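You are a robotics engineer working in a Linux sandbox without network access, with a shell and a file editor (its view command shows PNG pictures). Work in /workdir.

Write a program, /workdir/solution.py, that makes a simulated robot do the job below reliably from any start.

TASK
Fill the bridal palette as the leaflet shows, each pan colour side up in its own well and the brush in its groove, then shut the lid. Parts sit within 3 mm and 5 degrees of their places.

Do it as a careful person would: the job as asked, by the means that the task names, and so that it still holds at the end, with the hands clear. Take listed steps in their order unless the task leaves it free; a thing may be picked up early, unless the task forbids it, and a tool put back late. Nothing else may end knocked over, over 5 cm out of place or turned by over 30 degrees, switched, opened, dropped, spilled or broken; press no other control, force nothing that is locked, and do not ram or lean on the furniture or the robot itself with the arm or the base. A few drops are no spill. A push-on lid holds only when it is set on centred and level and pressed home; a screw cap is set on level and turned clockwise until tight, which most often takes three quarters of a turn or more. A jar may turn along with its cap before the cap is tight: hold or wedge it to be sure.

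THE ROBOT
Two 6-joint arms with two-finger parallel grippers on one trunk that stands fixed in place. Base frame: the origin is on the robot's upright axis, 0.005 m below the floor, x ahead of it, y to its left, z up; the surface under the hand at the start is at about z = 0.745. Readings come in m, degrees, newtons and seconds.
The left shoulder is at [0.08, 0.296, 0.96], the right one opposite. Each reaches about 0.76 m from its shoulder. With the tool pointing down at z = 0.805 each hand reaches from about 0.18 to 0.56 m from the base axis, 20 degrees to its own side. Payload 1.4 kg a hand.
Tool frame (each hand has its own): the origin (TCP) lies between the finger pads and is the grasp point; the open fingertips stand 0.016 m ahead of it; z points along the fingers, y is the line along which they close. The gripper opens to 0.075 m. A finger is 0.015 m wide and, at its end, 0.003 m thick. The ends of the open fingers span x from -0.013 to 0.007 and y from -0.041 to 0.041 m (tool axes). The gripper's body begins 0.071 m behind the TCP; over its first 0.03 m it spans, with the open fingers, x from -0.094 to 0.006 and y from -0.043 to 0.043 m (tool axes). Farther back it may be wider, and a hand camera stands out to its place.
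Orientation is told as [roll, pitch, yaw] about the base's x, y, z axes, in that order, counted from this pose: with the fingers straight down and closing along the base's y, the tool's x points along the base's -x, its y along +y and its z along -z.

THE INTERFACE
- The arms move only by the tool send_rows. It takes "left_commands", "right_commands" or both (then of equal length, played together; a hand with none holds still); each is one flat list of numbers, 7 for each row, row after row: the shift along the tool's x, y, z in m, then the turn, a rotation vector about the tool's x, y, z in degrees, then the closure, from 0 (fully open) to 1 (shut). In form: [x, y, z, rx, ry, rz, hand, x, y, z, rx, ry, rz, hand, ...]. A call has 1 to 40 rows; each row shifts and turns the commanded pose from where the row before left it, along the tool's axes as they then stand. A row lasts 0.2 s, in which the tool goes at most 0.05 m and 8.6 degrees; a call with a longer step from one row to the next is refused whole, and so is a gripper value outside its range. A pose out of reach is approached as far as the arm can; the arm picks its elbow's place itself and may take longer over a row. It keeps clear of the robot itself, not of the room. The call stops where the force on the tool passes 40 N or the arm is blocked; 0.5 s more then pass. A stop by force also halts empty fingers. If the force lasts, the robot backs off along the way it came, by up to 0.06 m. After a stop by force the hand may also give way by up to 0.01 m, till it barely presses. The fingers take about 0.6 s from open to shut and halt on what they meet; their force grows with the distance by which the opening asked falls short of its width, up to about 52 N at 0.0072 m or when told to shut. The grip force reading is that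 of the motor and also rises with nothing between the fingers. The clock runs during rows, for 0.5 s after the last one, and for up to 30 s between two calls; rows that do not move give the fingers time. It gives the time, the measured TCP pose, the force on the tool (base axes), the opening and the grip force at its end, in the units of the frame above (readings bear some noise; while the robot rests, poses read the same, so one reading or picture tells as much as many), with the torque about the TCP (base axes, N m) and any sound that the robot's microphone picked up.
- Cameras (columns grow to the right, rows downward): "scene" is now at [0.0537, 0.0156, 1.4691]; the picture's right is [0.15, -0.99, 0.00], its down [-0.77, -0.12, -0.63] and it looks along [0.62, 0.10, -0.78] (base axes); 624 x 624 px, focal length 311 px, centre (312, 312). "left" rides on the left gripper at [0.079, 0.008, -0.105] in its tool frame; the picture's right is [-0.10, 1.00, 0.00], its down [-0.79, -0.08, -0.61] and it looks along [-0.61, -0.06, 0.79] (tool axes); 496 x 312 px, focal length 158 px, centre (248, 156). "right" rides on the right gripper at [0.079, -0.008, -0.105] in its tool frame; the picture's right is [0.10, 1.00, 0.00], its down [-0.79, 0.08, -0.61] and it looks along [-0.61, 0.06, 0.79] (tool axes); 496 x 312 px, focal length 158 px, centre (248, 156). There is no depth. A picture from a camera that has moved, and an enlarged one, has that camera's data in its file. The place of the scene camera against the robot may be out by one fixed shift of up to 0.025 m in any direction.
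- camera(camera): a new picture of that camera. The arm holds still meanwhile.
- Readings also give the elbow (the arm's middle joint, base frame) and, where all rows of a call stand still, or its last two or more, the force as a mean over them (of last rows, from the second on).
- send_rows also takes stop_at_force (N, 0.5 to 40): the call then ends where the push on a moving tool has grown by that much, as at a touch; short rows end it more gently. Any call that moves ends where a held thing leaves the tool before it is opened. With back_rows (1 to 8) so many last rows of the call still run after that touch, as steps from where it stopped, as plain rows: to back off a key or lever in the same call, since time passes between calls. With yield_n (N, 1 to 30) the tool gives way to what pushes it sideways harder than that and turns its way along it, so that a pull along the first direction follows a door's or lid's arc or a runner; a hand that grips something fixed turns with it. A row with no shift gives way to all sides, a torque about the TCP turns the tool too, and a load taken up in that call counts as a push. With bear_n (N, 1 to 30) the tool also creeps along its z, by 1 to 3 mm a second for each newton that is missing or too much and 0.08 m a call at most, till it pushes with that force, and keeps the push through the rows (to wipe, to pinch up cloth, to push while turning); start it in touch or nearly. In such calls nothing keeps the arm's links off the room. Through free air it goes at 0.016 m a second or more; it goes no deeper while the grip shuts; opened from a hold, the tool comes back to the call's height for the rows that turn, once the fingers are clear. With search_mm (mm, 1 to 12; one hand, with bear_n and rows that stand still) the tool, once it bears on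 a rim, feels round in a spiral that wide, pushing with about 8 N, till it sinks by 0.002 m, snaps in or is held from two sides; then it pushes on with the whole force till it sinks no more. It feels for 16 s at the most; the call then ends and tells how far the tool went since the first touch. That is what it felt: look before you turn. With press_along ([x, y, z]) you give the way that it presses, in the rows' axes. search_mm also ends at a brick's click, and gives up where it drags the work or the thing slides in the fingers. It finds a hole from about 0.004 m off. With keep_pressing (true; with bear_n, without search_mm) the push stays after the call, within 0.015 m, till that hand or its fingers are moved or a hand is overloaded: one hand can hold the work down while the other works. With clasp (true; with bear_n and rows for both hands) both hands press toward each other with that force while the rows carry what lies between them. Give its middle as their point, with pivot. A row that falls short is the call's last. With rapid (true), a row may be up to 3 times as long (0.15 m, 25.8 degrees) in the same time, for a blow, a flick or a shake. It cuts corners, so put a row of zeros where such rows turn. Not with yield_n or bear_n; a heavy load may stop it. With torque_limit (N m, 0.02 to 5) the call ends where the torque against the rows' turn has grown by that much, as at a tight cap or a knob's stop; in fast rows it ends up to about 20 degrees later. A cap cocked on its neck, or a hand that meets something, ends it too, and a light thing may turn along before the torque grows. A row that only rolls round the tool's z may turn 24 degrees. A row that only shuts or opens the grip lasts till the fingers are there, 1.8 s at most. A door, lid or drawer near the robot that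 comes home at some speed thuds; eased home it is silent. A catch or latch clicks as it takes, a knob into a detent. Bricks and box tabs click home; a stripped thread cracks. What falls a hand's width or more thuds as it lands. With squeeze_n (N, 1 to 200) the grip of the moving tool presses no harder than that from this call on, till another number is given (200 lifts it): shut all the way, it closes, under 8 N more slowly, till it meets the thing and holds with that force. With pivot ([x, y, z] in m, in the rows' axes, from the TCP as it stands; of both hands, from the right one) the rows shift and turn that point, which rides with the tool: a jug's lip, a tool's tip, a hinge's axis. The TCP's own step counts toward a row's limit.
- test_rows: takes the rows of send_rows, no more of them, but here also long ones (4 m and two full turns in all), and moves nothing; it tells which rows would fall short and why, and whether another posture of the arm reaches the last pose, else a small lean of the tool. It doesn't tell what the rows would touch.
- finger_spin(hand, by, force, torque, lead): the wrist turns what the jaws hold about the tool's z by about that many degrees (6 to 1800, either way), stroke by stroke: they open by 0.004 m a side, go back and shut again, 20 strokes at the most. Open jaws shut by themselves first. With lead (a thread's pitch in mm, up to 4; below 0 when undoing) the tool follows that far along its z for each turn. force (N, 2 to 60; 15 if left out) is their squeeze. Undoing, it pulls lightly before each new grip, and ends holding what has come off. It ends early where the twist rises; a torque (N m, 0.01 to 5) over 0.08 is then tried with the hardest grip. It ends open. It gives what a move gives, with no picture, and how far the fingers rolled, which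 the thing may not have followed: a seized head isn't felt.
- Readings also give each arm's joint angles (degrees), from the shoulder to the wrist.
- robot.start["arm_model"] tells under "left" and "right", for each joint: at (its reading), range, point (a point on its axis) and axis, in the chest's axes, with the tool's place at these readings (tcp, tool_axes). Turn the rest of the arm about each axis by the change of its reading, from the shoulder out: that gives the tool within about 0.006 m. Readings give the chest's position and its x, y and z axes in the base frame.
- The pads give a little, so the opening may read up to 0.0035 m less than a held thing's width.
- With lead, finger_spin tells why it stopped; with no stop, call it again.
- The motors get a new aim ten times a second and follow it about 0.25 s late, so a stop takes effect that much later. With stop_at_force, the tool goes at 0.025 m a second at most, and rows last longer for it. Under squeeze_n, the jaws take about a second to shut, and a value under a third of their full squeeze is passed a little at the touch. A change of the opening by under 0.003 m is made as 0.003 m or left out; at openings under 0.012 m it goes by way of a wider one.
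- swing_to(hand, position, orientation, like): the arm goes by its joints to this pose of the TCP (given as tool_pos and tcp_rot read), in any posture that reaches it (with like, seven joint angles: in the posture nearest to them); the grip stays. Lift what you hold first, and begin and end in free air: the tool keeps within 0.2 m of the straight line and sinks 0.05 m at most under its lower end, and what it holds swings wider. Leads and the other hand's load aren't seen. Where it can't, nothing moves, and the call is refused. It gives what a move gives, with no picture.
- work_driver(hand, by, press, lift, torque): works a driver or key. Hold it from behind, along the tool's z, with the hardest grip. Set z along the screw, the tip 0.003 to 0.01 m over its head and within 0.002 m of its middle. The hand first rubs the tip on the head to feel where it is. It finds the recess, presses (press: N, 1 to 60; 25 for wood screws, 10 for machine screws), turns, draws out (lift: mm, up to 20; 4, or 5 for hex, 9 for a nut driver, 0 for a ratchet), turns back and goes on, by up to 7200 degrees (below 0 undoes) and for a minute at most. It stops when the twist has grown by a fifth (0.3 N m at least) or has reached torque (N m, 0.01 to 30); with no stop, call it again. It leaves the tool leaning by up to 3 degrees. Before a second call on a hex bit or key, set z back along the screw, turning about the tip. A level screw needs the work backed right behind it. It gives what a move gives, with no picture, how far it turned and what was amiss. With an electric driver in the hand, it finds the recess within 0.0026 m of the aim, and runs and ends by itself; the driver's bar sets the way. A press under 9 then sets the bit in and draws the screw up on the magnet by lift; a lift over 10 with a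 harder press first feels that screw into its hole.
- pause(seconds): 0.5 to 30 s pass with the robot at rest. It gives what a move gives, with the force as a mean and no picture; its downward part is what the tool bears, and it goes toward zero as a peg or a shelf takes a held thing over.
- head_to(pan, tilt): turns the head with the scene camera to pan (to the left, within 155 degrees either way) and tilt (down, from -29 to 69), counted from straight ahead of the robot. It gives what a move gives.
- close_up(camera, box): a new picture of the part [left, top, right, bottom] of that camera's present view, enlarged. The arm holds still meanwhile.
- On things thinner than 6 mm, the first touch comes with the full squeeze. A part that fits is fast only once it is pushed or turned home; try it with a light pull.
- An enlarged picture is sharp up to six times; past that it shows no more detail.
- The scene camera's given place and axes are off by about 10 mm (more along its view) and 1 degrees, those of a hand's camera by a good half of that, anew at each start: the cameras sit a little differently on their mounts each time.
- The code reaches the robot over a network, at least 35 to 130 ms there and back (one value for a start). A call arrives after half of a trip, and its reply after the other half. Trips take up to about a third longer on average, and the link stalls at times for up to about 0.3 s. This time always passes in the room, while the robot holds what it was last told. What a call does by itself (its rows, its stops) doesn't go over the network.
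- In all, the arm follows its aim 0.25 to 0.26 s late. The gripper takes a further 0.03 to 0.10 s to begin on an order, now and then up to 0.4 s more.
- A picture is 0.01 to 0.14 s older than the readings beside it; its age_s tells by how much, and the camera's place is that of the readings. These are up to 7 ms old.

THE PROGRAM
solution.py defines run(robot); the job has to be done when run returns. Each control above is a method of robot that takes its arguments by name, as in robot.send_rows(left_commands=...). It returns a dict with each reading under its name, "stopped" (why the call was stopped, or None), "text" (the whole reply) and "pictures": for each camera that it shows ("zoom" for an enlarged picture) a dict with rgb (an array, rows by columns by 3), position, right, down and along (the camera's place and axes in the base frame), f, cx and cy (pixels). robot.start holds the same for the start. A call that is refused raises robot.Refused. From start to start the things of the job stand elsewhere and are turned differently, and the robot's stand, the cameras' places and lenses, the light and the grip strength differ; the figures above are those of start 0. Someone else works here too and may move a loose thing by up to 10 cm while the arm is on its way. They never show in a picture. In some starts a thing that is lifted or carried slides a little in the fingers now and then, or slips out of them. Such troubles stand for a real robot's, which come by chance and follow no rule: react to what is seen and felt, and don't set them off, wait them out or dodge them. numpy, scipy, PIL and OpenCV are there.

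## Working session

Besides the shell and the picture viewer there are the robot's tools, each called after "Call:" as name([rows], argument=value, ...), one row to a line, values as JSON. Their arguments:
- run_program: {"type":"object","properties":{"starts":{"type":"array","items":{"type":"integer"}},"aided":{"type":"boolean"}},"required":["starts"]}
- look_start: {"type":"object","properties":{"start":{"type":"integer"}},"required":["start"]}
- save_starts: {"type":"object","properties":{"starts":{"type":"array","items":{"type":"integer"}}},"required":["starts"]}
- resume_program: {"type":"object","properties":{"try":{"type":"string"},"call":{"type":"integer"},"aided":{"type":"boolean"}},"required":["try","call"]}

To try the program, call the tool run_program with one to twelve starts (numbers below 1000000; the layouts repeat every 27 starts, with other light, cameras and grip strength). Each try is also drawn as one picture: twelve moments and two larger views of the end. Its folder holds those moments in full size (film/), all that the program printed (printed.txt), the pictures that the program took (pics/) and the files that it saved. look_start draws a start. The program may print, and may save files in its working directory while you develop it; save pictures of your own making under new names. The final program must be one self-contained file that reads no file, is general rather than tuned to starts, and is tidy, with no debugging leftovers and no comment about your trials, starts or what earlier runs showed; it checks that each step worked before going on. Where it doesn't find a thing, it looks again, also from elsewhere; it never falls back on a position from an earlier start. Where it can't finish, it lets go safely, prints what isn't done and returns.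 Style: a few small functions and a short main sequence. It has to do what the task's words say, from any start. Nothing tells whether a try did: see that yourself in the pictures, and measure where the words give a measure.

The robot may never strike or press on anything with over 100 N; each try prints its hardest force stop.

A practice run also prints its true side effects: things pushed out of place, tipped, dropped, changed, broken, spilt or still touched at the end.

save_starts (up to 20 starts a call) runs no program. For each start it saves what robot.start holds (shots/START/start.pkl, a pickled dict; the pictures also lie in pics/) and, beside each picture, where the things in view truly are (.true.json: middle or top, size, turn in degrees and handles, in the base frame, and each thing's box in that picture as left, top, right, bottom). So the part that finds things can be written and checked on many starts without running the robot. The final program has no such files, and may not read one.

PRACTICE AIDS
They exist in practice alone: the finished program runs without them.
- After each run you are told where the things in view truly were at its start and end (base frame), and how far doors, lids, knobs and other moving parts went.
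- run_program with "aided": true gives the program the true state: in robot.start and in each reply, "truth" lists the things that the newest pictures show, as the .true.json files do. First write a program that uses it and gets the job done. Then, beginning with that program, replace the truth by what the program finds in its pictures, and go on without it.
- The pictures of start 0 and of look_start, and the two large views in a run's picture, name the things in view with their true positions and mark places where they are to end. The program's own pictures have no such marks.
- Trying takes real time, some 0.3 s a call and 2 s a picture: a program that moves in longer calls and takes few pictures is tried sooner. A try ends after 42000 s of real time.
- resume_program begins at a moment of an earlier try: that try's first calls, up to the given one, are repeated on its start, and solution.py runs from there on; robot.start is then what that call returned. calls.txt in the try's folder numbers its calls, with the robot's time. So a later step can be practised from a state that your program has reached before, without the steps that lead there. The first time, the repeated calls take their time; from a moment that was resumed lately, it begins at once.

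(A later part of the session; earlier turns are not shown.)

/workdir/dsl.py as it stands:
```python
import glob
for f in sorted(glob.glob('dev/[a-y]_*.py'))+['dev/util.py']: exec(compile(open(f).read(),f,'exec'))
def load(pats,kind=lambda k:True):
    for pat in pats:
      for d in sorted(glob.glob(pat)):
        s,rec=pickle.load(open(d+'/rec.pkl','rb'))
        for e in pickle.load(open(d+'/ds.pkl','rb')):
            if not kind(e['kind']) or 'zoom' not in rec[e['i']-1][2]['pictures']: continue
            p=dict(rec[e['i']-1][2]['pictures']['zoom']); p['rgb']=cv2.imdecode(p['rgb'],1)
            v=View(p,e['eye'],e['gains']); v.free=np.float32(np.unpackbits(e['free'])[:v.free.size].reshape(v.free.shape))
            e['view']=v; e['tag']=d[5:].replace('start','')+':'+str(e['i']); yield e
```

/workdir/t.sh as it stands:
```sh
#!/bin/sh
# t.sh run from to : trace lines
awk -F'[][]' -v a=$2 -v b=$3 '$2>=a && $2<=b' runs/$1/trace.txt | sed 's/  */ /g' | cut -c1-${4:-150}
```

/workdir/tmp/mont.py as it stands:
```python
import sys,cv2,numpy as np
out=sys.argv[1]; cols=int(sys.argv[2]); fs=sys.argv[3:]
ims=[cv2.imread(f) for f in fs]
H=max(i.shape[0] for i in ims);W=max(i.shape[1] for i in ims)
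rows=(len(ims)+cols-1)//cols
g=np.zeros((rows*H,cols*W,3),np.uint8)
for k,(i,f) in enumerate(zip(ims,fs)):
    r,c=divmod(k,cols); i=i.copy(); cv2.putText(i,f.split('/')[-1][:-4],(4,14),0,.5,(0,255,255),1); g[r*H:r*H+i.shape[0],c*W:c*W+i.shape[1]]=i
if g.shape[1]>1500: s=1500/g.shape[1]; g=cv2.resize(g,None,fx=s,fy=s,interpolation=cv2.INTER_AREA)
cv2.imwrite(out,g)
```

Call:
run_program(starts=[20,48,53,44,35,27,28,29], aided=true)

```text
start 20: the program ran to its end; ended at 578 s after 429 calls; force stops 0; side effects: none; picture: runs/024_start20/film.png
truly, at the start (base frame, m): bridal palette middle [0.492, 0.047, 0.742], turned -90.0 degrees; eyeshadow pan middle [0.573, -0.257, 0.748], turned 0.0 degrees; eyeshadow pan middle [0.586, 0.275, 0.748], turned 134.0 degrees; eyeshadow pan middle [0.504, -0.124, 0.748], turned -157.0 degrees; eyeshadow pan middle [0.526, 0.218, 0.748], turned -99.0 degrees; eyeshadow pan middle [0.443, 0.24, 0.748], turned -145.0 degrees; eyeshadow pan middle [0.483, 0.344, 0.748], turned -153.0 degrees; blusher pan middle [0.593, 0.212, 0.748], turned 111.0 degrees; highlighter pan middle [0.554, -0.189, 0.748], turned -141.0 degrees; eyeshadow brush middle [0.459, -0.18, 0.756], turned -84.0 degrees; pan board middle [0.502, 0.282, 0.738], turned -85.0 degrees; brush board middle [0.55, -0.171, 0.744], turned -84.0 degrees; palette lid middle [0.616, 0.048, 0.792], turned to 135.0 degrees (shut 0.0, open 135.0)
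truly, at the end (base frame, m): bridal palette middle [0.392, 0.035, 0.742], turned -89.0 degrees; eyeshadow pan middle [0.429, 0.107, 0.75], turned 39.0 degrees; eyeshadow pan middle [0.429, 0.066, 0.75], turned 104.0 degrees; eyeshadow pan middle [0.43, 0.023, 0.75], turned -171.0 degrees; eyeshadow pan middle [0.387, 0.106, 0.75], turned -116.0 degrees; eyeshadow pan middle [0.387, 0.065, 0.75], turned -174.0 degrees; eyeshadow pan middle [0.388, 0.023, 0.75], turned 177.0 degrees; blusher pan middle [0.43, -0.029, 0.75], turned 90.0 degrees; highlighter pan middle [0.386, -0.03, 0.75], turned -179.0 degrees; eyeshadow brush middle [0.344, 0.034, 0.75], turned -89.0 degrees; pan board middle [0.502, 0.282, 0.738], turned -85.0 degrees
truly, parts that move: palette lid turns from 0 (shut) to 135 (open) degrees: 135 at the start, -0 to 135 on the way, -0 at the end
The palette is filled and its lid is shut.

start 48: the program ran to its end; ended at 635 s after 451 calls; force stops 0; side effects: none; picture: runs/024_start48/film.png
truly, at the start (base frame, m): bridal palette middle [0.486, -0.012, 0.748], turned -85.0 degrees; eyeshadow pan middle [0.551, -0.319, 0.754], turned -52.0 degrees; eyeshadow pan middle [0.449, 0.129, 0.754], turned 64.0 degrees; eyeshadow pan middle [0.488, -0.285, 0.754], turned -45.0 degrees; eyeshadow pan middle [0.506, 0.166, 0.754], turned -5.0 degrees; eyeshadow pan middle [0.571, 0.257, 0.754], turned -129.0 degrees; eyeshadow pan middle [0.504, 0.221, 0.754], turned 102.0 degrees; blusher pan middle [0.565, 0.159, 0.754], turned 120.0 degrees; highlighter pan middle [0.566, -0.159, 0.754], turned 112.0 degrees; eyeshadow brush middle [0.633, -0.231, 0.754], turned -4.0 degrees; pan board middle [0.52, 0.203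, 0.744], turned -88.0 degrees; palette lid middle [0.61, -0.002, 0.799], turned to 135.0 degrees (shut 0.0, open 135.0); brush board middle [0.531, -0.256, 0.751], turned -80.0 degrees
truly, at the end (base frame, m): bridal palette middle [0.359, -0.017, 0.748], turned -89.0 degrees; eyeshadow pan middle [0.396, 0.056, 0.756], turned 0.0 degrees; eyeshadow pan middle [0.397, 0.014, 0.756], turned 79.0 degrees; eyeshadow pan middle [0.398, -0.028, 0.756], turned -26.0 degrees; eyeshadow pan middle [0.354, 0.055, 0.756], turned -23.0 degrees; eyeshadow pan middle [0.355, 0.012, 0.756], turned -168.0 degrees; eyeshadow pan middle [0.356, -0.029, 0.756], turned 105.0 degrees; blusher pan middle [0.398, -0.082, 0.756], turned 90.0 degrees; highlighter pan middle [0.354, -0.082, 0.756], turned 91.0 degrees; eyeshadow brush middle [0.311, -0.017, 0.756], turned -89.0 degrees; brush board middle [0.531, -0.256, 0.751], turned -80.0 degrees; pan board middle [0.52, 0.203, 0.744], turned -88.0 degrees
truly, parts that move: palette lid turns from 0 (shut) to 135 (open) degrees: 135 at the start, -0 to 135 on the way, -0 at the end
The palette is filled and its lid is shut.

start 53: the program ran to its end; ended at 771 s after 556 calls; force stops 0; side effects: none; picture: runs/024_start53/film.png
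truly, at the start (base frame, m): bridal palette middle [0.47, 0.031, 0.749], turned -81.0 degrees; eyeshadow pan middle [0.553, -0.28, 0.755], turned -108.0 degrees; eyeshadow pan middle [0.371, 0.302, 0.755], turned -107.0 degrees; eyeshadow pan middle [0.462, -0.225, 0.755], turned 70.0 degrees; eyeshadow pan middle [0.481, 0.227, 0.755], turned 48.0 degrees; eyeshadow pan middle [0.51, 0.297, 0.755], turned 172.0 degrees; eyeshadow pan middle [0.406, 0.235, 0.755], turned 75.0 degrees; blusher pan middle [0.537, 0.218, 0.755], turned -91.0 degrees; highlighter pan middle [0.659, -0.188, 0.753], turned 136.0 degrees; eyeshadow brush middle [0.437, -0.088, 0.747], turned -179.0 degrees; pan board middle [0.458, 0.256, 0.745], turned -85.0 degrees; palette lid middle [0.592, 0.05, 0.799], turned to 135.0 degrees (shut 0.0, open 135.0); brush board middle [0.522, -0.193, 0.752], turned -83.0 degrees
truly, at the end (base frame, m): bridal palette middle [0.382, 0.044, 0.749], turned -89.0 degrees; eyeshadow pan middle [0.42, 0.116, 0.757], turned -67.0 degrees; eyeshadow pan middle [0.42, 0.074, 0.757], turned -137.0 degrees; eyeshadow pan middle [0.42, 0.032, 0.757], turned 79.0 degrees; eyeshadow pan middle [0.377, 0.116, 0.757], turned 19.0 degrees; eyeshadow pan middle [0.378, 0.074, 0.757], turned 131.0 degrees; eyeshadow pan middle [0.378, 0.032, 0.757], turned 67.0 degrees; blusher pan middle [0.421, -0.021, 0.757], turned -90.0 degrees; highlighter pan middle [0.376, -0.02, 0.757], turned -179.0 degrees; eyeshadow brush middle [0.334, 0.044, 0.757], turned -89.0 degrees; pan board middle [0.458, 0.256, 0.745], turned -85.0 degrees; brush board middle [0.522, -0.193, 0.752], turned -83.0 degrees
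truly, parts that move: palette lid turns from 0 (shut) to 135 (open) degrees: 135 at the start, -0 to 135 on the way, -0 at the end
The palette is filled and its lid is shut.

start 44: the program ran to its end; ended at 575 s after 408 calls; force stops 0; side effects: none; picture: runs/024_start44/film.png
truly, at the start (base frame, m): bridal palette middle [0.492, -0.164, 0.749], turned -93.0 degrees; eyeshadow pan middle [0.635, -0.335, 0.755], turned -69.0 degrees; eyeshadow pan middle [0.449, 0.117, 0.755], turned -91.0 degrees; eyeshadow pan middle [0.502, -0.406, 0.755], turned -55.0 degrees; eyeshadow pan middle [0.51, 0.062, 0.755], turned -26.0 degrees; eyeshadow pan middle [0.542, 0.137, 0.755], turned -78.0 degrees; eyeshadow pan middle [0.485, 0.0, 0.755], turned 148.0 degrees; blusher pan middle [0.582, 0.059, 0.755], turned -81.0 degrees; highlighter pan middle [0.501, -0.321, 0.755], turned 88.0 degrees; eyeshadow brush middle [0.411, -0.389, 0.755], turned 20.0 degrees; palette lid middle [0.616, -0.17, 0.799], turned to 135.0 degrees (shut 0.0, open 135.0); brush board middle [0.512, -0.379, 0.751], turned -91.0 degrees; pan board middle [0.518, 0.071, 0.745], turned -91.0 degrees
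truly, at the end (base frame, m): bridal palette middle [0.361, -0.137, 0.749], turned -90.0 degrees; eyeshadow pan middle [0.399, -0.107, 0.757], turned -122.0 degrees; eyeshadow pan middle [0.357, -0.065, 0.757], turned -52.0 degrees; eyeshadow pan middle [0.357, -0.108, 0.757], turned -109.0 degrees; eyeshadow pan middle [0.357, -0.15, 0.757], turned 169.0 degrees; blusher pan middle [0.399, -0.202, 0.757], turned -180.0 degrees; highlighter pan middle [0.354, -0.202, 0.757], turned 90.0 degrees; brush board middle [0.512, -0.379, 0.751], turned -91.0 degrees; palette lid middle [0.36, -0.137, 0.767], turned to -0.0 degrees (shut 0.0, open 135.0)
truly, parts that move: palette lid turns from 0 (shut) to 135 (open) degrees: 135 at the start, -0 to 135 on the way, -0 at the end
The palette is filled and its lid is shut.

start 35: the program ran to its end; ended at 564 s after 404 calls; force stops 0; side effects: none; picture: runs/024_start35/film.png
truly, at the start (base frame, m): bridal palette middle [0.487, 0.01, 0.758], turned -89.0 degrees; eyeshadow pan middle [0.616, -0.143, 0.764], turned 36.0 degrees; eyeshadow pan middle [0.425, 0.291, 0.764], turned 108.0 degrees; eyeshadow pan middle [0.648, -0.211, 0.76], turned -168.0 degrees; eyeshadow pan middle [0.58, 0.226, 0.764], turned -103.0 degrees; eyeshadow pan middle [0.488, 0.248, 0.764], turned -136.0 degrees; eyeshadow pan middle [0.493, 0.165, 0.764], turned -48.0 degrees; blusher pan middle [0.574, 0.168, 0.764], turned -10.0 degrees; highlighter pan middle [0.476, -0.326, 0.762], turned 99.0 degrees; eyeshadow brush middle [0.452, -0.282, 0.764], turned -174.0 degrees; brush board middle [0.513, -0.221, 0.76], turned -87.0 degrees; pan board middle [0.488, 0.228, 0.754], turned -87.0 degrees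; palette lid middle [0.611, 0.012, 0.808], turned to 135.0 degrees (shut 0.0, open 135.0)
truly, at the end (base frame, m): bridal palette middle [0.36, 0.002, 0.758], turned -90.0 degrees; eyeshadow pan middle [0.398, 0.032, 0.766], turned 68.0 degrees; eyeshadow pan middle [0.356, 0.074, 0.766], turned -133.0 degrees; eyeshadow pan middle [0.356, 0.032, 0.766], turned -176.0 degrees; eyeshadow pan middle [0.357, -0.01, 0.766], turned -37.0 degrees; blusher pan middle [0.398, -0.063, 0.766], turned 0.0 degrees; highlighter pan middle [0.354, -0.063, 0.766], turned 90.0 degrees; eyeshadow brush middle [0.312, 0.001, 0.766], turned -90.0 degrees; pan board middle [0.488, 0.228, 0.754], turned -87.0 degrees; brush board middle [0.513, -0.221, 0.76], turned -87.0 degrees
truly, parts that move: palette lid turns from 0 (shut) to 135 (open) degrees: 135 at the start, -0 to 135 on the way, -0 at the end
The palette is filled and its lid is shut.

start 27: the program ran to its end; ended at 625 s after 452 calls; force stops 0; side effects: none; picture: runs/024_start27/film.png
truly, at the start (base frame, m): bridal palette middle [0.478, 0.057, 0.757], turned -78.0 degrees; eyeshadow pan middle [0.494, -0.151, 0.763], turned 118.0 degrees; eyeshadow pan middle [0.377, 0.271, 0.763], turned -7.0 degrees; eyeshadow pan middle [0.489, -0.086, 0.763], turned 84.0 degrees; eyeshadow pan middle [0.417, 0.196, 0.763], turned 32.0 degrees; eyeshadow pan middle [0.535, 0.327, 0.763], turned -83.0 degrees; eyeshadow pan middle [0.448, 0.319, 0.763], turned 84.0 degrees; blusher pan middle [0.53, 0.23, 0.763], turned 84.0 degrees; highlighter pan middle [0.573, -0.15, 0.763], turned -55.0 degrees; eyeshadow brush middle [0.658, -0.271, 0.755], turned 9.0 degrees; pan board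 middle [0.466, 0.273, 0.753], turned -83.0 degrees; palette lid middle [0.6, 0.083, 0.807], turned to 135.0 degrees (shut 0.0, open 135.0); brush board middle [0.52, -0.173, 0.759], turned -83.0 degrees
truly, at the end (base frame, m): bridal palette middle [0.366, 0.048, 0.757], turned -85.0 degrees; eyeshadow pan middle [0.398, 0.122, 0.765], turned 150.0 degrees; eyeshadow pan middle [0.401, 0.08, 0.765], turned -43.0 degrees; eyeshadow pan middle [0.404, 0.039, 0.765], turned 59.0 degrees; eyeshadow pan middle [0.356, 0.119, 0.765], turned 17.0 degrees; eyeshadow pan middle [0.36, 0.077, 0.765], turned -118.0 degrees; eyeshadow pan middle [0.363, 0.035, 0.765], turned 54.0 degrees; blusher pan middle [0.41, -0.014, 0.765], turned 95.0 degrees; highlighter pan middle [0.365, -0.018, 0.765], turned -85.0 degrees; eyeshadow brush middle [0.318, 0.045, 0.765], turned -85.0 degrees; pan board middle [0.466, 0.273, 0.753], turned -83.0 degrees; brush board middle [0.52, -0.173, 0.759], turned -83.0 degrees
truly, parts that move: palette lid turns from 0 (shut) to 135 (open) degrees: 135 at the start, -0 to 135 on the way, -0 at the end
The palette is filled and its lid is shut.

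start 28: the program ran to its end; ended at 780 s after 607 calls; force stops 0; side effects: none; picture: runs/024_start28/film.png
truly, at the start (base frame, m): bridal palette middle [0.464, 0.073, 0.739], turned -90.0 degrees; eyeshadow pan middle [0.422, -0.1, 0.745], turned 166.0 degrees; eyeshadow pan middle [0.455, 0.299, 0.745], turned -177.0 degrees; eyeshadow pan middle [0.49, -0.154, 0.745], turned -165.0 degrees; eyeshadow pan middle [0.396, 0.267, 0.745], turned -49.0 degrees; eyeshadow pan middle [0.565, 0.248, 0.745], turned 45.0 degrees; eyeshadow pan middle [0.402, 0.215, 0.745], turned -84.0 degrees; blusher pan middle [0.46, 0.354, 0.745], turned -18.0 degrees; highlighter pan middle [0.624, -0.071, 0.745], turned -121.0 degrees; eyeshadow brush middle [0.514, -0.274, 0.737], turned 171.0 degrees; pan board middle [0.48, 0.296, 0.735], turned -84.0 degrees; palette lid middle [0.588, 0.073, 0.79], turned to 135.0 degrees (shut 0.0, open 135.0); brush board middle [0.531, -0.151, 0.742], turned -84.0 degrees
truly, at the end (base frame, m): bridal palette middle [0.37, 0.05, 0.739], turned -90.0 degrees; eyeshadow pan middle [0.422, -0.1, 0.745], turned 166.0 degrees; eyeshadow pan middle [0.408, 0.08, 0.747], turned 114.0 degrees; eyeshadow pan middle [0.408, 0.038, 0.747], turned -155.0 degrees; eyeshadow pan middle [0.365, 0.122, 0.747], turned -89.0 degrees; eyeshadow pan middle [0.366, 0.08, 0.747], turned 6.0 degrees; eyeshadow pan middle [0.366, 0.038, 0.747], turned -64.0 degrees; blusher pan middle [0.408, -0.014, 0.747], turned 1.0 degrees; highlighter pan middle [0.624, -0.071, 0.745], turned -121.0 degrees; eyeshadow brush middle [0.322, 0.048, 0.747], turned -90.0 degrees; pan board middle [0.48, 0.296, 0.735], turned -84.0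 degrees
truly, parts that move: palette lid turns from 0 (shut) to 135 (open) degrees: 135 at the start, 135 to 135 on the way, 135 at the end
Not done: the gold is not laid in, the cream is not laid in, the lid is not shut. Last trouble: the gold is not to be seen.

start 29: the program ran to its end; ended at 618 s after 438 calls; force stops 0; side effects: none; picture: runs/024_start29/film.png
truly, at the start (base frame, m): bridal palette middle [0.55, -0.003, 0.757], turned -88.0 degrees; eyeshadow pan middle [0.69, -0.223, 0.763], turned 65.0 degrees; eyeshadow pan middle [0.63, 0.277, 0.763], turned -179.0 degrees; eyeshadow pan middle [0.522, -0.33, 0.763], turned 71.0 degrees; eyeshadow pan middle [0.577, 0.146, 0.763], turned -150.0 degrees; eyeshadow pan middle [0.555, 0.257, 0.763], turned -70.0 degrees; eyeshadow pan middle [0.512, 0.146, 0.763], turned -47.0 degrees; blusher pan middle [0.663, 0.192, 0.763], turned -16.0 degrees; highlighter pan middle [0.605, -0.261, 0.763], turned 72.0 degrees; eyeshadow brush middle [0.537, -0.215, 0.762], turned 87.0 degrees; pan board middle [0.572, 0.214, 0.753], turned -91.0 degrees
truly, at the end (base frame, m): bridal palette middle [0.365, -0.01, 0.757], turned -90.0 degrees; eyeshadow pan middle [0.403, -0.022, 0.765], turned 96.0 degrees; eyeshadow pan middle [0.361, 0.063, 0.765], turned -158.0 degrees; eyeshadow pan middle [0.361, 0.02, 0.765], turned -110.0 degrees; eyeshadow pan middle [0.362, -0.022, 0.765], turned -17.0 degrees; blusher pan middle [0.404, -0.075, 0.765], turned 0.0 degrees; highlighter pan middle [0.359, -0.075, 0.765], turned -180.0 degrees; eyeshadow brush middle [0.317, -0.01, 0.764], turned -90.0 degrees
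truly, parts that move: palette lid turns from 0 (shut) to 135 (open) degrees: 135 at the start, -0 to 135 on the way, -0 at the end
The palette is filled and its lid is shut.
```

```bash
cd /workdir && python3 sm.py runs/024_* | cut -c1-170 | uniq -f1 -c | cut -c5- | head -90; ls runs/024_start28 | grep map | head -4
```

```text
  1 == runs/024_start20
  1 [17] DRAW to [0.37, 0.025] -90.00 L4 -> 0  [0.375, 0.029, 0.77] -88.75 
  1 [276] pink L20 L18 !![313] the pink lies on the rim of its well -> 7  TRUE pink [-0.5 -0.1 0. ] 0
  1 [392] LID -> 9  TRUE brush [-0.4 -0. 0. ] 15
  1  R20 L11 lid score 0.84  click lid score 0.91  | plain: 35 34 35 31 35 32 37 34 40
  1 == runs/024_start27
  1 [17] DRAW to [0.37, 0.051] -90.00 L4 -> 0  [0.37, 0.05, 0.757] -89.89 
  1 [352] brush R39 DOWN R38 -> 8  
  1 [381] brush R3 R2 -> 9  TRUE brush [-2.8 0. 0. ] 105
  1 [417] LID -> 9  TRUE brush [-2.8 0. 0. ] 105
  1  R20 L12 lid score 0.84  click lid score 0.91  | plain: 59 37 32 32 33 34 48 40
  1 == runs/024_start28
  1  -> 0 ['gold'] [0.458, 0.079, 0.757] -90.25 
  1 [17] DRAW to [0.36, 0.055] -90.00 L0 -> 0 ['gold', 'cream'] [0.365, 0.056, 0.757] -89.19 
  1  elsewhere -> 2 ['gold', 'cream'] TRUE orange [0.7 0.5 0. ] 0
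  1 [120] gold !![120] the gold is not to be seen -> 2 ['gold', 'cream'] TRUE orange [0.7 0.5 0. ] 0
  1  elsewhere -> 2 ['gold', 'brush'] TRUE orange [0.7 0.5 0. ] 0
  1 [136] gold !![136] the gold is not to be seen -> 2 ['gold'] TRUE orange [0.7 0.5 0. ] 0
  1  elsewhere -> 2 ['gold', 'purple', 'blue', 'green', 'pink'] TRUE orange [0.7 0.5 0. ] 0
  1 [152] gold !![152] the gold is not to be seen -> 2 ['gold'] TRUE orange [0.7 0.5 0. ] 0
  1  elsewhere -> 2 ['gold', 'brush'] TRUE orange [0.7 0.5 0. ] 0
  1 [168] gold !![168] the gold is not to be seen -> 2 ['gold'] TRUE orange [0.7 0.5 0. ] 0
  1  elsewhere -> 2 ['gold'] TRUE orange [0.7 0.5 0. ] 0
  1 [184] gold !![184] the gold is not to be seen -> 2 ['gold'] TRUE orange [0.7 0.5 0. ] 0
  1  elsewhere -> 2 ['gold', 'cream'] TRUE orange [0.7 0.5 0. ] 0
  1 [200] gold !![200] the gold is not to be seen -> 2 ['gold', 'cream'] TRUE orange [0.7 0.5 0. ] 0
  1  elsewhere -> 2 ['gold', 'cream'] TRUE orange [0.7 0.5 0. ] 0
  1 [216] gold !![216] the gold is not to be seen -> 2 ['gold', 'cream'] TRUE orange [0.7 0.5 0. ] 0
  1  elsewhere -> 2 ['gold'] TRUE orange [0.7 0.5 0. ] 0
  1 [232] gold !![232] the gold is not to be seen -> 2 ['gold'] TRUE orange [0.7 0.5 0. ] 0
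  1  elsewhere -> 2 ['gold', 'purple', 'blue', 'green', 'pink'] TRUE orange [0.7 0.5 0. ] 0
  1 [248] gold !![248] the gold is not to be seen -> 2 ['gold'] TRUE orange [0.7 0.5 0. ] 0
  1 [367] cream R26 !![369] the cream is not where it was -> 5 ['gold', 'cream'] TRUE green [-0.1 0.3 0. ] 0
  1  elsewhere -> 5 ['gold'] TRUE green [-0.1 0.3 0. ] 0
  1 [387] cream !![387] the cream is out of reach -> 5 ['gold'] TRUE green [-0.1 0.3 0. ] 0
  1 [390] cream !![390] the cream is out of reach -> 5 ['gold'] TRUE green [-0.1 0.3 0. ] 0
  1 [393] cream !![393] the cream is out of reach -> 5  TRUE green [-0.1 0.3 0. ] 0
  1  elsewhere -> 5 ['gold', 'cream'] TRUE green [-0.1 0.3 0. ] 0
  1 [409] cream !![409] the cream is not to be seen -> 5 ['gold', 'cream'] TRUE green [-0.1 0.3 0. ] 0
  1  elsewhere -> 5 ['gold', 'cream', 'pink'] TRUE green [-0.1 0.3 0. ] 0
  1 [425] cream !![425] the cream is not to be seen -> 5 ['gold', 'cream'] TRUE green [-0.1 0.3 0. ] 0
  1  elsewhere -> 5 ['gold', 'cream'] TRUE green [-0.1 0.3 0. ] 0
  1 [441] cream !![441] the cream is not to be seen -> 5 ['gold', 'cream'] TRUE green [-0.1 0.3 0. ] 0
  1  elsewhere -> 5 ['gold'] TRUE green [-0.1 0.3 0. ] 0
  1 [457] cream !![457] the cream is out of reach -> 5 ['gold'] TRUE green [-0.1 0.3 0. ] 0
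  1 [460] cream !![460] the cream is out of reach -> 5 ['gold'] TRUE green [-0.1 0.3 0. ] 0
  1  elsewhere -> 7 ['gold', 'cream'] TRUE brush [1.4 0. 0. ] 165
  1 [543] gold !![543] the gold is not to be seen -> 7 ['gold'] TRUE brush [1.4 0. 0. ] 165
  1  elsewhere -> 7 ['gold', 'cream'] TRUE brush [1.4 0. 0. ] 165
  1 [559] gold !![559] the gold is not to be seen -> 7 ['gold', 'cream'] TRUE brush [1.4 0. 0. ] 165
  1  elsewhere -> 7 ['gold', 'cream'] TRUE brush [1.4 0. 0. ] 165
  1 [575] gold !![575] the gold is not to be seen -> 7 ['gold', 'cream'] TRUE brush [1.4 0. 0. ] 165
  1  elsewhere -> 7 ['gold'] TRUE brush [1.4 0. 0. ] 165
  1 [591] gold !![591] the gold is not to be seen -> 7 ['gold', 'cream'] TRUE brush [1.4 0. 0. ] 165
  1  elsewhere -> 7 ['gold'] TRUE brush [1.4 0. 0. ] 165
  1 [607] gold !![607] the gold is not to be seen | plain: 34 36 40 31 45 33 34
  1 == runs/024_start29
  1 [17] DRAW to [0.37, 0.002] -90.00 L28 -> 0  [0.371, -0.001, 0.754] -89.57 
  1 [113] gold R42 DOWN R38 -> 2  
  1 [213] blue L13 L15 elsewhere -> 5  TRUE blue [-0. 0. 0.] 0
  1 [404] LID -> 9  TRUE brush [-1.4 0. -1. ] 15
  1  L20 R15 lid score 0.84  click lid score 0.88  | plain: 33 43 37 37 36 40 36 31
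  1 == runs/024_start35
  1 [17] DRAW to [0.37, 0.016] -90.00 L12 -> 0  [0.375, 0.015, 0.793] -89.27 
  1 [37] brown R34 DOWN R38 -> 0  
  1 [369] LID -> 9  TRUE brush [0.4 0. 0. ] 15
  1  R20 L13 lid score 0.76  click lid score 0.83  | plain: 37 32 35 33 31 33 38 35 35
  1 == runs/024_start44
  1 [17] DRAW to [0.37, -0.135] -91.22 R4 -> 0  [0.375, -0.133, 0.773] -91.45 
  1 [288] pink L35 L33 stopped in row 28 (left hand): the held thing left the  !![303] the left arm was stopped short L0 -> 7  TRUE cream [-0.2 0. 0. ] 0
  1 [374] LID -> 9  TRUE brush [-1.6 0. 0. ] 16
  1  L20 R11 lid score 0.81  click lid score 0.85  | plain: 33 32 36 38 38 37 37 33 31
  1 == runs/024_start48
  1 [17] DRAW to [0.37, -0.021] -90.00 L20 -> 0  [0.374, -0.022, 0.787] -88.98 
  1 [253] cream R15 DOWN R37 -> 6  
  1 [353] brush R27 DOWN R29 -> 8  
  1 [416] LID -> 9  TRUE brush [-1.4 0. 0. ] 15
  1  L20 R12 lid score 0.83  click lid score 0.77  | plain: 35 35 40 32 36 38 36 39 41
  1 == runs/024_start53
  1 [17] DRAW to [0.37, 0.048] -90.00 L4 -> 0  [0.374, 0.05, 0.78] -89.08 
  1 [262] cream R41 DOWN R38 -> 6  
  1 [288] cream L14 !![300] the cream is not where it was -> 6  TRUE cream [-53.3 0.8 0. ] 0
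  1 [305] cream L14 !![315] the cream is not where it was -> 6  TRUE cream [-53.3 0.8 0. ] 0
  1 [320] cream L16 !![334] the cream is not where it was -> 6  TRUE cream [-53.3 0.8 0. ] 0
  1  elsewhere -> 6  TRUE cream [-53.3 0.8 0. ] 0
  1 [352] cream L19 !![364] the cream is not where it was -> 6  TRUE cream [-53.3 0.8 0. ] 0
  1 [369] cream L15 !![379] the cream is not where it was -> 6  TRUE cream [-53.3 0.8 0. ] 0
  1 [519] LID -> 9  TRUE brush [-1.6 0. 0. ] 45
  1  R20 L11 lid score 0.83  click lid score 0.91  | plain: 45 39 31 40 38 32 35 42 58
d017_map.jpg
d037_map.jpg
d071_map.jpg
d107_map.jpg
```

View /workdir/runs/024_start28/film.png

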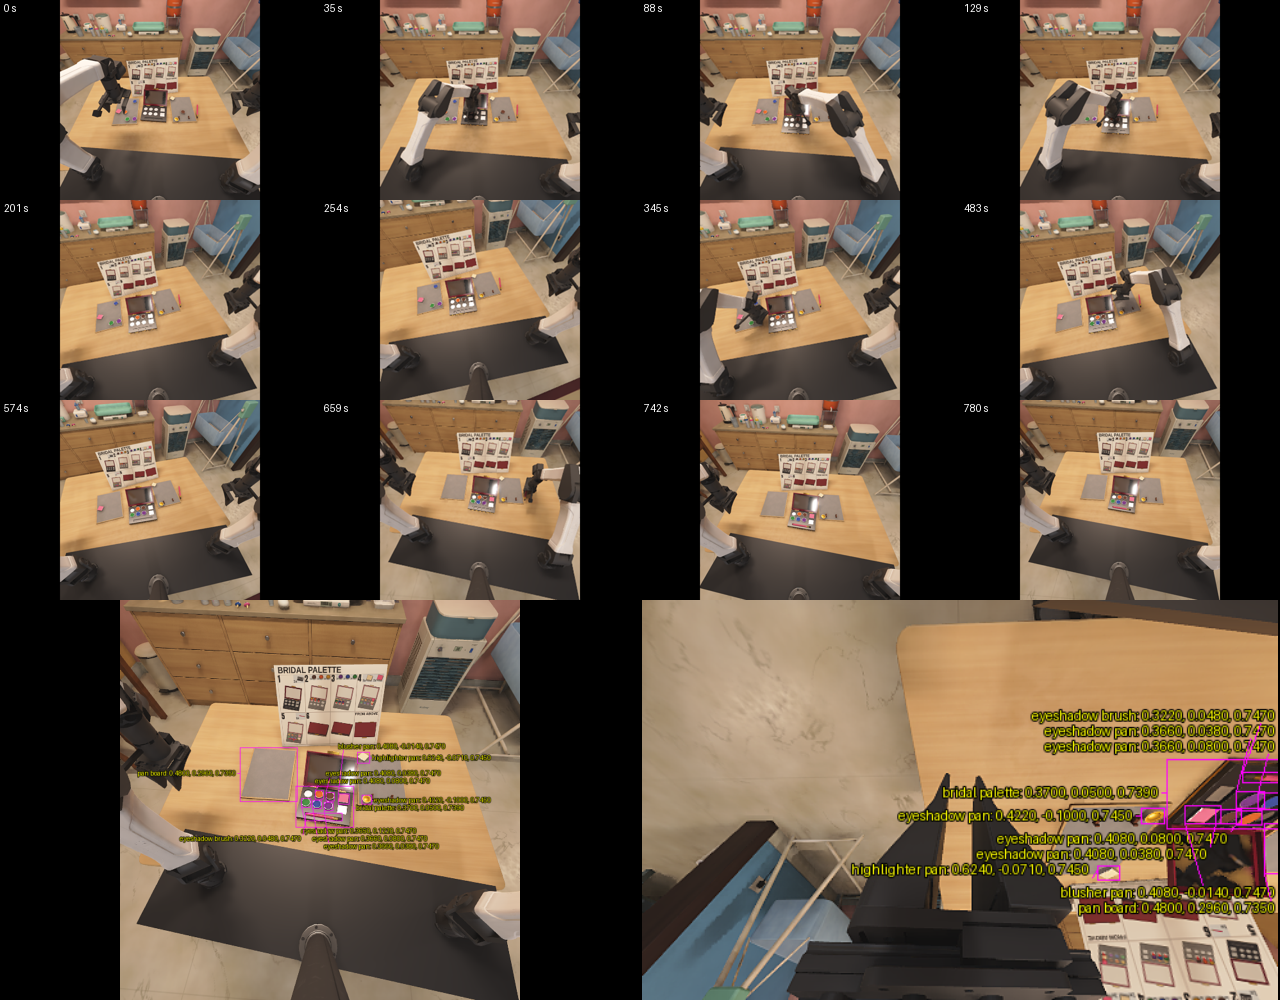

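```bash
cd /workdir && cat dev/util.py replay.py; cat tmp/bu.py; ls runs/024_start28/pics | head -20; ls tmp/*.py *.py
```

```text
import pickle,json,glob,sys,time
np.set_printoptions(precision=2,suppress=True,linewidth=200)
def overlay(view,model,place,txt='',scale=1,start=None):
    im=np.uint8(255*np.clip(view.rgb*(.6+.4*view.free[...,None]),0,1)**.8)[:,:,::-1].copy()
    if scale!=1: im=cv2.resize(im,None,fx=scale,fy=scale,interpolation=cv2.INTER_CUBIC)
    for p,n,tone in edges_in_view(view,model,place):
        px=view.project(p); o=edge_offsets(view,px,n,tone,3)
        for a,d in zip(px,o):
            if np.abs(a).max()<3000: cv2.circle(im,tuple(np.int32(np.round(((a+.5)*scale-.5)*16))),14,(0,255,0) if abs(d)<1 else (0,0,255) if np.isfinite(d) else (255,128,0),-1,cv2.LINE_AA,4)
    cv2.putText(im,txt,(4,14),0,.5,(0,255,255),1); return im
def grid(ims,cols,out='tmp/a.png',W=1500):
    H=max(i.shape[0] for i in ims);w=max(i.shape[1] for i in ims); g=np.zeros((-(-len(ims)//cols)*H,cols*w,3),np.uint8)
    for k,i in enumerate(ims): r,c=divmod(k,cols); g[r*H:r*H+i.shape[0],c*w:c*w+i.shape[1]]=i
    if g.shape[1]>W: g=cv2.resize(g,None,fx=W/g.shape[1],fy=W/g.shape[1],interpolation=cv2.INTER_AREA)
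    cv2.imwrite(out,g)
def diff(a,b): return np.r_[(a[:3,3]-b[:3,3])*1000,spin_vector(a@inv(b))/DEG]
def mapim(s,views):
    im=np.uint8(255*np.clip(from_above(views,s.table+.016)[0],0,1))[:,:,::-1].copy()
    for k,p in s.parts.items():
        cv2.polylines(im,[cv2.convexHull(np.int32(np.round(cells(carry(p,body(k))))))],True,(0,255,0))
        if k=='brush': cv2.circle(im,tuple(np.int32(cells(carry(p,[.07,0,0])))),3,(0,0,255),-1)
    cv2.polylines(im,[cv2.convexHull(np.int32(cells(carry(s.palette,base_body()))))],True,(0,255,0))
    h=cv2.cvtColor(np.uint8(np.clip((s.relief()[0]-s.table)*7000,0,255)),cv2.COLOR_GRAY2BGR)
    im=np.hstack([im[::-1,::-1],h[::-1,::-1]]).copy()
    for k,p in s.parts.items():
        c=cells(p[:3,3]); cv2.putText(im,f'{k[:3]}{slope(p)/DEG:.0f}',(int(2*len(MAP_Y)-c[0]-12),int(len(MAP_X)-c[1])),0,.33,(0,255,255))
    return im
# python3 replay.py runs/NNN_startK : replays recorded replies through the present solution.py, output in tmp/rp
import sys,os,pickle,cv2,shutil
_OUT=os.environ.get('OUT','tmp/rp'); shutil.rmtree(_OUT,ignore_errors=True); os.makedirs(_OUT)
exec(compile(open('solution.py').read(),'solution.py','exec'))
class Replay:
    class Refused(Exception): pass
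    def __init__(s,d): s.start,s.rec=pickle.load(open(d+'/rec.pkl','rb')); s.i=0
    def __getattr__(s,k):
        def f(**a):
            n,b,r=s.rec[s.i]; assert n==k and a.get('camera')==b.get('camera'),f'diverged at {s.i}'; s.i+=1
            return {**r,'pictures':{c:{**p,'rgb':cv2.imdecode(p['rgb'],1)} for c,p in r['pictures'].items()}}
        return f
if __name__=='__main__': run(Replay(sys.argv[1]))
import sys,re
for d in sys.argv[1:]:
    L=[re.sub(r' +',' ',l) for l in open(d+'/trace.txt')]; name=''
    for i,l in enumerate(L):
        if 'PART' in l: name=l.split()[-1]
        if 'travel' in l: w=l.split(); h=w[2][0]+w[7]
        if ' hold ' in l and 'None' not in l: hx=re.findall(r'\[([^]]*)\]',l)[1].split()[0]
        if 'let_go' in l and name=='brush' and all('pal q' in L[i-k] for k in(1,2)):
            f=lambda l:(lambda m:(','.join(f'{float(x):.1f}' for x in m[0].split()[::2])+'/'+','.join(f'{float(x):.1f}' for x in m[-1].split()[::2])))(re.findall(r'\[([^]]*)\]',l.split('seat')[1]))
            s=[x for x in L[i:] if 'survey' in x][0]; m=re.search(r"'brush', \[(.*?),",s)
            print(d[6:].replace('start',''),h,hx,' | '.join(f(L[k]) for k in(i-2,i-1)),'end',s.split('TRUE brush')[1].strip(),'scene',m and 2*float(m[1]))
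000_left.json
000_left.png
000_right.json
000_right.png
000_scene.json
000_scene.png
003_zoom.json
003_zoom.png
006_zoom.json
006_zoom.png
009_zoom.json
009_zoom.png
011_zoom.json
011_zoom.png
018_zoom.json
018_zoom.png
019_zoom.json
019_zoom.png
020_zoom.json
020_zoom.png
dsl.py
ed.py
rd.py
replay.py
sm.py
solution.py
tmp/an.py
tmp/bd.py
tmp/bg.py
tmp/br.py
tmp/br2.py
tmp/br3.py
tmp/bu.py
tmp/c.py
tmp/c_new.py
tmp/c_old.py
tmp/c_vision_old.py
tmp/cal.py
tmp/coarse.py
tmp/cr.py
tmp/ev.py
tmp/fp.py
tmp/fpart.py
tmp/ft.py
tmp/ft2.py
tmp/g.py
tmp/hb.py
tmp/k.py
tmp/kq.py
tmp/lids.py
tmp/m.py
tmp/mont.py
tmp/ne.py
tmp/oor.py
tmp/pl.py
tmp/pl2.py
tmp/pl3.py
tmp/pl4.py
tmp/r.py
tmp/reach.py
tmp/rob.py
tmp/se.py
tmp/seat.py
tmp/sv.py
tmp/t1.py
tmp/t2.py
tmp/t3.py
tmp/t4.py
tmp/t5.py
tmp/v.py
```

```bash
cd /workdir && rm -f tmp/a.png; cat tmp/sv.py; R=runs/024_start28/pics; ls $R | grep png | sed -n '7,16p' | tr '\n' ' '; python3 tmp/mont.py tmp/a.png 2 $R/018_zoom.png $R/019_zoom.png; python3 tmp/bu.py runs/024_*; ls shots | wc -l
```

```text
exec(open('dsl.py').read())
# re-runs the first survey of recorded runs
import replay
ims=[]
for d in sys.argv[1:]:
    r=replay.Replay(d); r.rec=[x for x in r.rec if x[1].get('camera')=='scene']; s=Scene(r)
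    f=s.fit_on
    def fo(v,n,g,t):
        X,q=f(v,n,g,t)
        if t>.2 and n=='brush': print(n,X[:3,3],round(q,2)); c=np.int32(v.project(X[:3,3]))*3; ims.append(overlay(v,part_model(n),X,scale=3)[max(0,c[1]-150):c[1]+150,max(0,c[0]-150):c[0]+150])
        return X,q
    s.fit_on=fo; s.survey()
grid(ims,5)
011_zoom.png 018_zoom.png 019_zoom.png 020_zoom.png 023_zoom.png 025_zoom.png 043_zoom.png 044_zoom.png 045_zoom.png 048_zoom.png 24_20 r91 -2.48 1.7,9.2/0.6,8.0 | 0.8,5.5/-0.4,5.0 end [-0.4 -0. 0. ] 15 scene -0.4
24_27 r95 -0.39 -0.5,7.7/-1.9,7.0 | -1.1,6.5/-2.7,5.0 end [-2.8 0. 0. ] 105 scene -1.6
24_28 r91 -0.44 0.6,8.7/0.4,9.0 | 1.4,6.4/1.4,6.0 end [1.4 0. 0. ] 165 scene 1.0
24_29 r92 12.89 -0.1,8.3/-1.4,9.0 | -0.5,4.4/-1.4,5.0 end [-1.4 0. -1. ] 15 scene -1.0
24_35 r90 11.65 0.6,7.5/-0.6,7.0 | 0.6,5.7/-0.6,5.0 end [0.4 0. 0. ] 15 scene 0.8
24_44 r-90 12.07 -0.5,5.5/-0.6,6.0 | -0.6,6.4/-0.6,6.0 end [-1.6 0. 0. ] 16 scene -0.8
24_48 l-89 -11.02 -0.7,7.2/-1.4,8.0 | -0.3,4.5/-1.4,6.0 end [-1.4 0. 0. ] 15 scene -1.8
24_53 r90 -1.28 0.1,9.1/-1.6,7.0 | 0.2,8.3/-1.6,6.0 end [-1.6 0. 0. ] 45 scene -1.2
27
```

View /workdir/tmp/a.png

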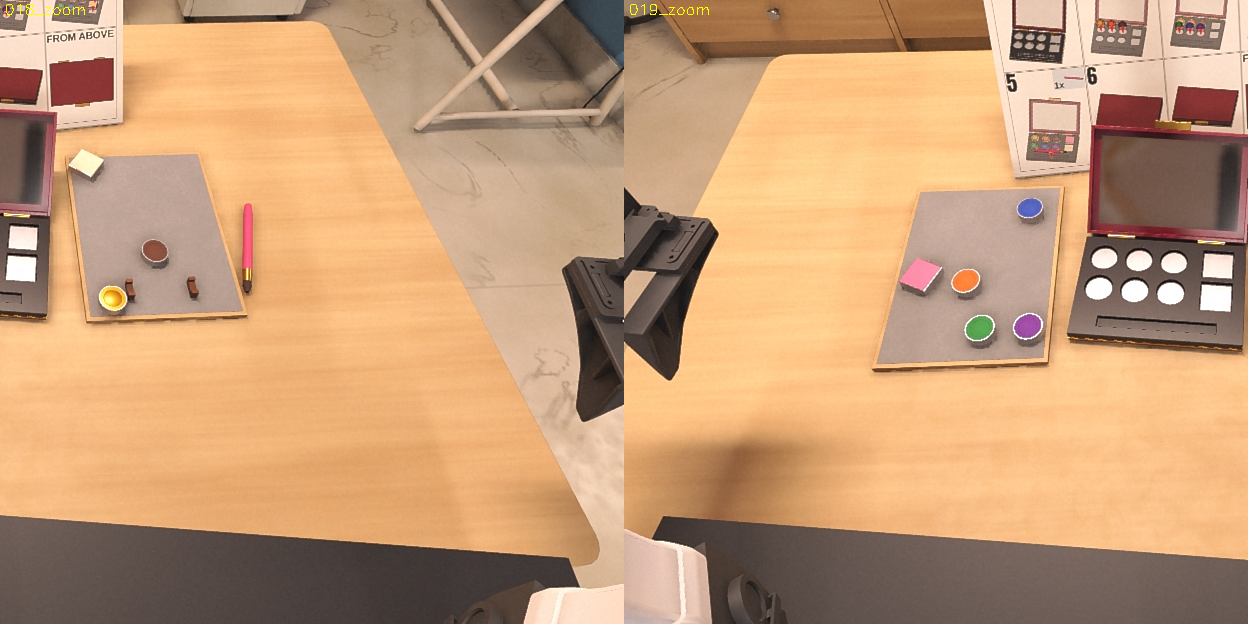

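Call:
save_starts(starts=[100,101,102,103,104,105,106,107,108,109,110,111,112,113,114,115,116,117,118,119])

```text
shots/100: start.pkl, pics/000_scene.true.json, pics/000_right.true.json, pics/000_left.true.json
shots/101: start.pkl, pics/000_scene.true.json, pics/000_right.true.json, pics/000_left.true.json
shots/102: start.pkl, pics/000_scene.true.json, pics/000_right.true.json, pics/000_left.true.json
shots/103: start.pkl, pics/000_scene.true.json, pics/000_right.true.json, pics/000_left.true.json
shots/104: start.pkl, pics/000_scene.true.json, pics/000_right.true.json, pics/000_left.true.json
shots/105: start.pkl, pics/000_scene.true.json, pics/000_right.true.json, pics/000_left.true.json
shots/106: start.pkl, pics/000_scene.true.json, pics/000_right.true.json, pics/000_left.true.json
shots/107: start.pkl, pics/000_scene.true.json, pics/000_right.true.json, pics/000_left.true.json
shots/108: start.pkl, pics/000_scene.true.json, pics/000_right.true.json, pics/000_left.true.json
shots/109: start.pkl, pics/000_scene.true.json, pics/000_right.true.json, pics/000_left.true.json
shots/110: start.pkl, pics/000_scene.true.json, pics/000_right.true.json, pics/000_left.true.json
shots/111: start.pkl, pics/000_scene.true.json, pics/000_right.true.json, pics/000_left.true.json
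shots/112: start.pkl, pics/000_scene.true.json, pics/000_right.true.json, pics/000_left.true.json
shots/113: start.pkl, pics/000_scene.true.json, pics/000_right.true.json, pics/000_left.true.json
shots/114: start.pkl, pics/000_scene.true.json, pics/000_right.true.json, pics/000_left.true.json
shots/115: start.pkl, pics/000_scene.true.json, pics/000_right.true.json, pics/000_left.true.json
shots/116: start.pkl, pics/000_scene.true.json, pics/000_right.true.json, pics/000_left.true.json
shots/117: start.pkl, pics/000_scene.true.json, pics/000_right.true.json, pics/000_left.true.json
shots/118: start.pkl, pics/000_scene.true.json, pics/000_right.true.json, pics/000_left.true.json
shots/119: start.pkl, pics/000_scene.true.json, pics/000_right.true.json, pics/000_left.true.json
```

```bash
cd /workdir && rm -f tmp/a.png; cat dsl.py; ./t.sh 024_start53 286 316 150; ./t.sh 024_start28 365 372 150; ls runs/024_start53 | grep -E 'd(29|30|31)' | tr '\n' ' '; ls runs/024_start28 | grep -E 'd(36|37|38)' | tr '\n' ' '
```

```text
import glob
for f in sorted(glob.glob('dev/[a-y]_*.py'))+['dev/util.py']: exec(compile(open(f).read(),f,'exec'))
def load(pats,kind=lambda k:True):
    for pat in pats:
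      for d in sorted(glob.glob(pat)):
        s,rec=pickle.load(open(d+'/rec.pkl','rb'))
        for e in pickle.load(open(d+'/ds.pkl','rb')):
            if not kind(e['kind']) or 'zoom' not in rec[e['i']-1][2]['pictures']: continue
            p=dict(rec[e['i']-1][2]['pictures']['zoom']); p['rgb']=cv2.imdecode(p['rgb'],1)
            v=View(p,e['eye'],e['gains']); v.free=np.float32(np.unpackbits(e['free'])[:v.free.size].reshape(v.free.shape))
            e['view']=v; e['tag']=d[5:].replace('start','')+':'+str(e['i']); yield e
[288] survey pal [0.373, 0.05, 0.78] -88.98 missing [] filled 6 [('green', [-0.1, -0.1], 0)] TRUE cream [-53.3 0.8 0. ] 0
[288] PART cream
[288] travel left [0.256, 0.037, 0.842] yaw -79 lean 14 strain 0.07
[290] part q 1.00 corr [-7.1 -3.2 1.7 -2.7 -0.8 0.2] tilt 2.6 tip [ 7.24 8.04 62.79]
[292] part q 0.94 corr [-2.6 -0.9 0.4 0.6 0.6 -0. ] tilt 1.7 tip [ 1.38 8.83 20.49]
[296] part q 0.61 corr [-0.5 0.3 0.2 0.2 0.1 -0.4] tilt 1.5 tip [-2.27 7.72 4.73]
[300] part q 0.38 corr None None
[300] TROUBLE the cream is not where it was
[305] survey pal [0.373, 0.05, 0.78] -88.98 missing [] filled 6 [('green', [-0.1, -0.1], 0)] TRUE cream [-53.3 0.8 0. ] 0
[305] PART cream
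[305] travel left [0.256, 0.037, 0.842] yaw -79 lean 14 strain 0.07
[307] part q 1.00 corr [-7.3 -3. 1.6 -2.7 -0.6 0.1] tilt 2.4 tip [ 6.44 8.51 61.98]
[309] part q 0.88 corr [-2.5 -1. 0.4 0.8 0.3 0.1] tilt 1.8 tip [ 0.05 7.93 21.51]
[311] part q 0.72 corr [ 0.1 0.2 -0.3 0.2 -0.2 -0.1] tilt 2.0 tip [-0.94 6.11 5.96]
[315] part q 0.36 corr None None
[315] TROUBLE the cream is not where it was
[367] survey pal [0.367, 0.058, 0.76] -89.23 missing ['gold'] filled 5 [('green', [-0.1, -0.1], 0)] TRUE green [-0.1 0.3 0. ] 0
[367] PART cream
[367] travel right [0.521, -0.03, 0.834] yaw -87 lean 26 strain 1.56
[369] part q 0.38 corr None None
[369] TROUBLE the cream is not where it was
d290_cream.jpg d292_cream.jpg d296_cream.jpg d300_cream.jpg d305_map.jpg d307_cream.jpg d309_cream.jpg d311_cream.jpg d315_cream.jpg d361_pal.jpg d362_green.jpg d367_map.jpg d369_cream.jpg d374_map.jpg d387_map.jpg 
```

```bash
cd /workdir && rm -f tmp/a.png; R=runs/024_start53; python3 tmp/mont.py tmp/a.png 3 $R/d292_cream.jpg $R/d296_cream.jpg $R/d300_cream.jpg $R/d315_cream.jpg runs/024_start28/d369_cream.jpg  $R/pics/300_zoom.png; ls $R/pics | grep -E '^(29|30).*png' | tr '\n' ' '
```

```text
292_zoom.png 293_zoom.png 296_zoom.png 297_zoom.png 298_zoom.png 301_zoom.png 303_zoom.png 307_zoom.png [ WARN:0@0.015] global loadsave.cpp:275 findDecoder imread_('runs/024_start53/pics/300_zoom.png'): can't open/read file: check file path/integrity
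Traceback (most recent call last):
  File "/workdir/tmp/mont.py", line 4, in <module>
    H=max(i.shape[0] for i in ims);W=max(i.shape[1] for i in ims)
  File "/workdir/tmp/mont.py", line 4, in <genexpr>
    H=max(i.shape[0] for i in ims);W=max(i.shape[1] for i in ims)
          ^^^^^^^
AttributeError: 'NoneType' object has no attribute 'shape'
```

View /workdir/tmp/a.png

```text
The path /workdir/tmp/a.png does not exist. Please provide a valid path.
```

```bash
cd /workdir && rm -f tmp/a.png; R=runs/024_start53; python3 tmp/mont.py tmp/a.png 3 $R/d292_cream.jpg $R/d296_cream.jpg $R/d300_cream.jpg $R/d315_cream.jpg runs/024_start28/d369_cream.jpg  $R/pics/307_zoom.png
```

```text
(no output)
```

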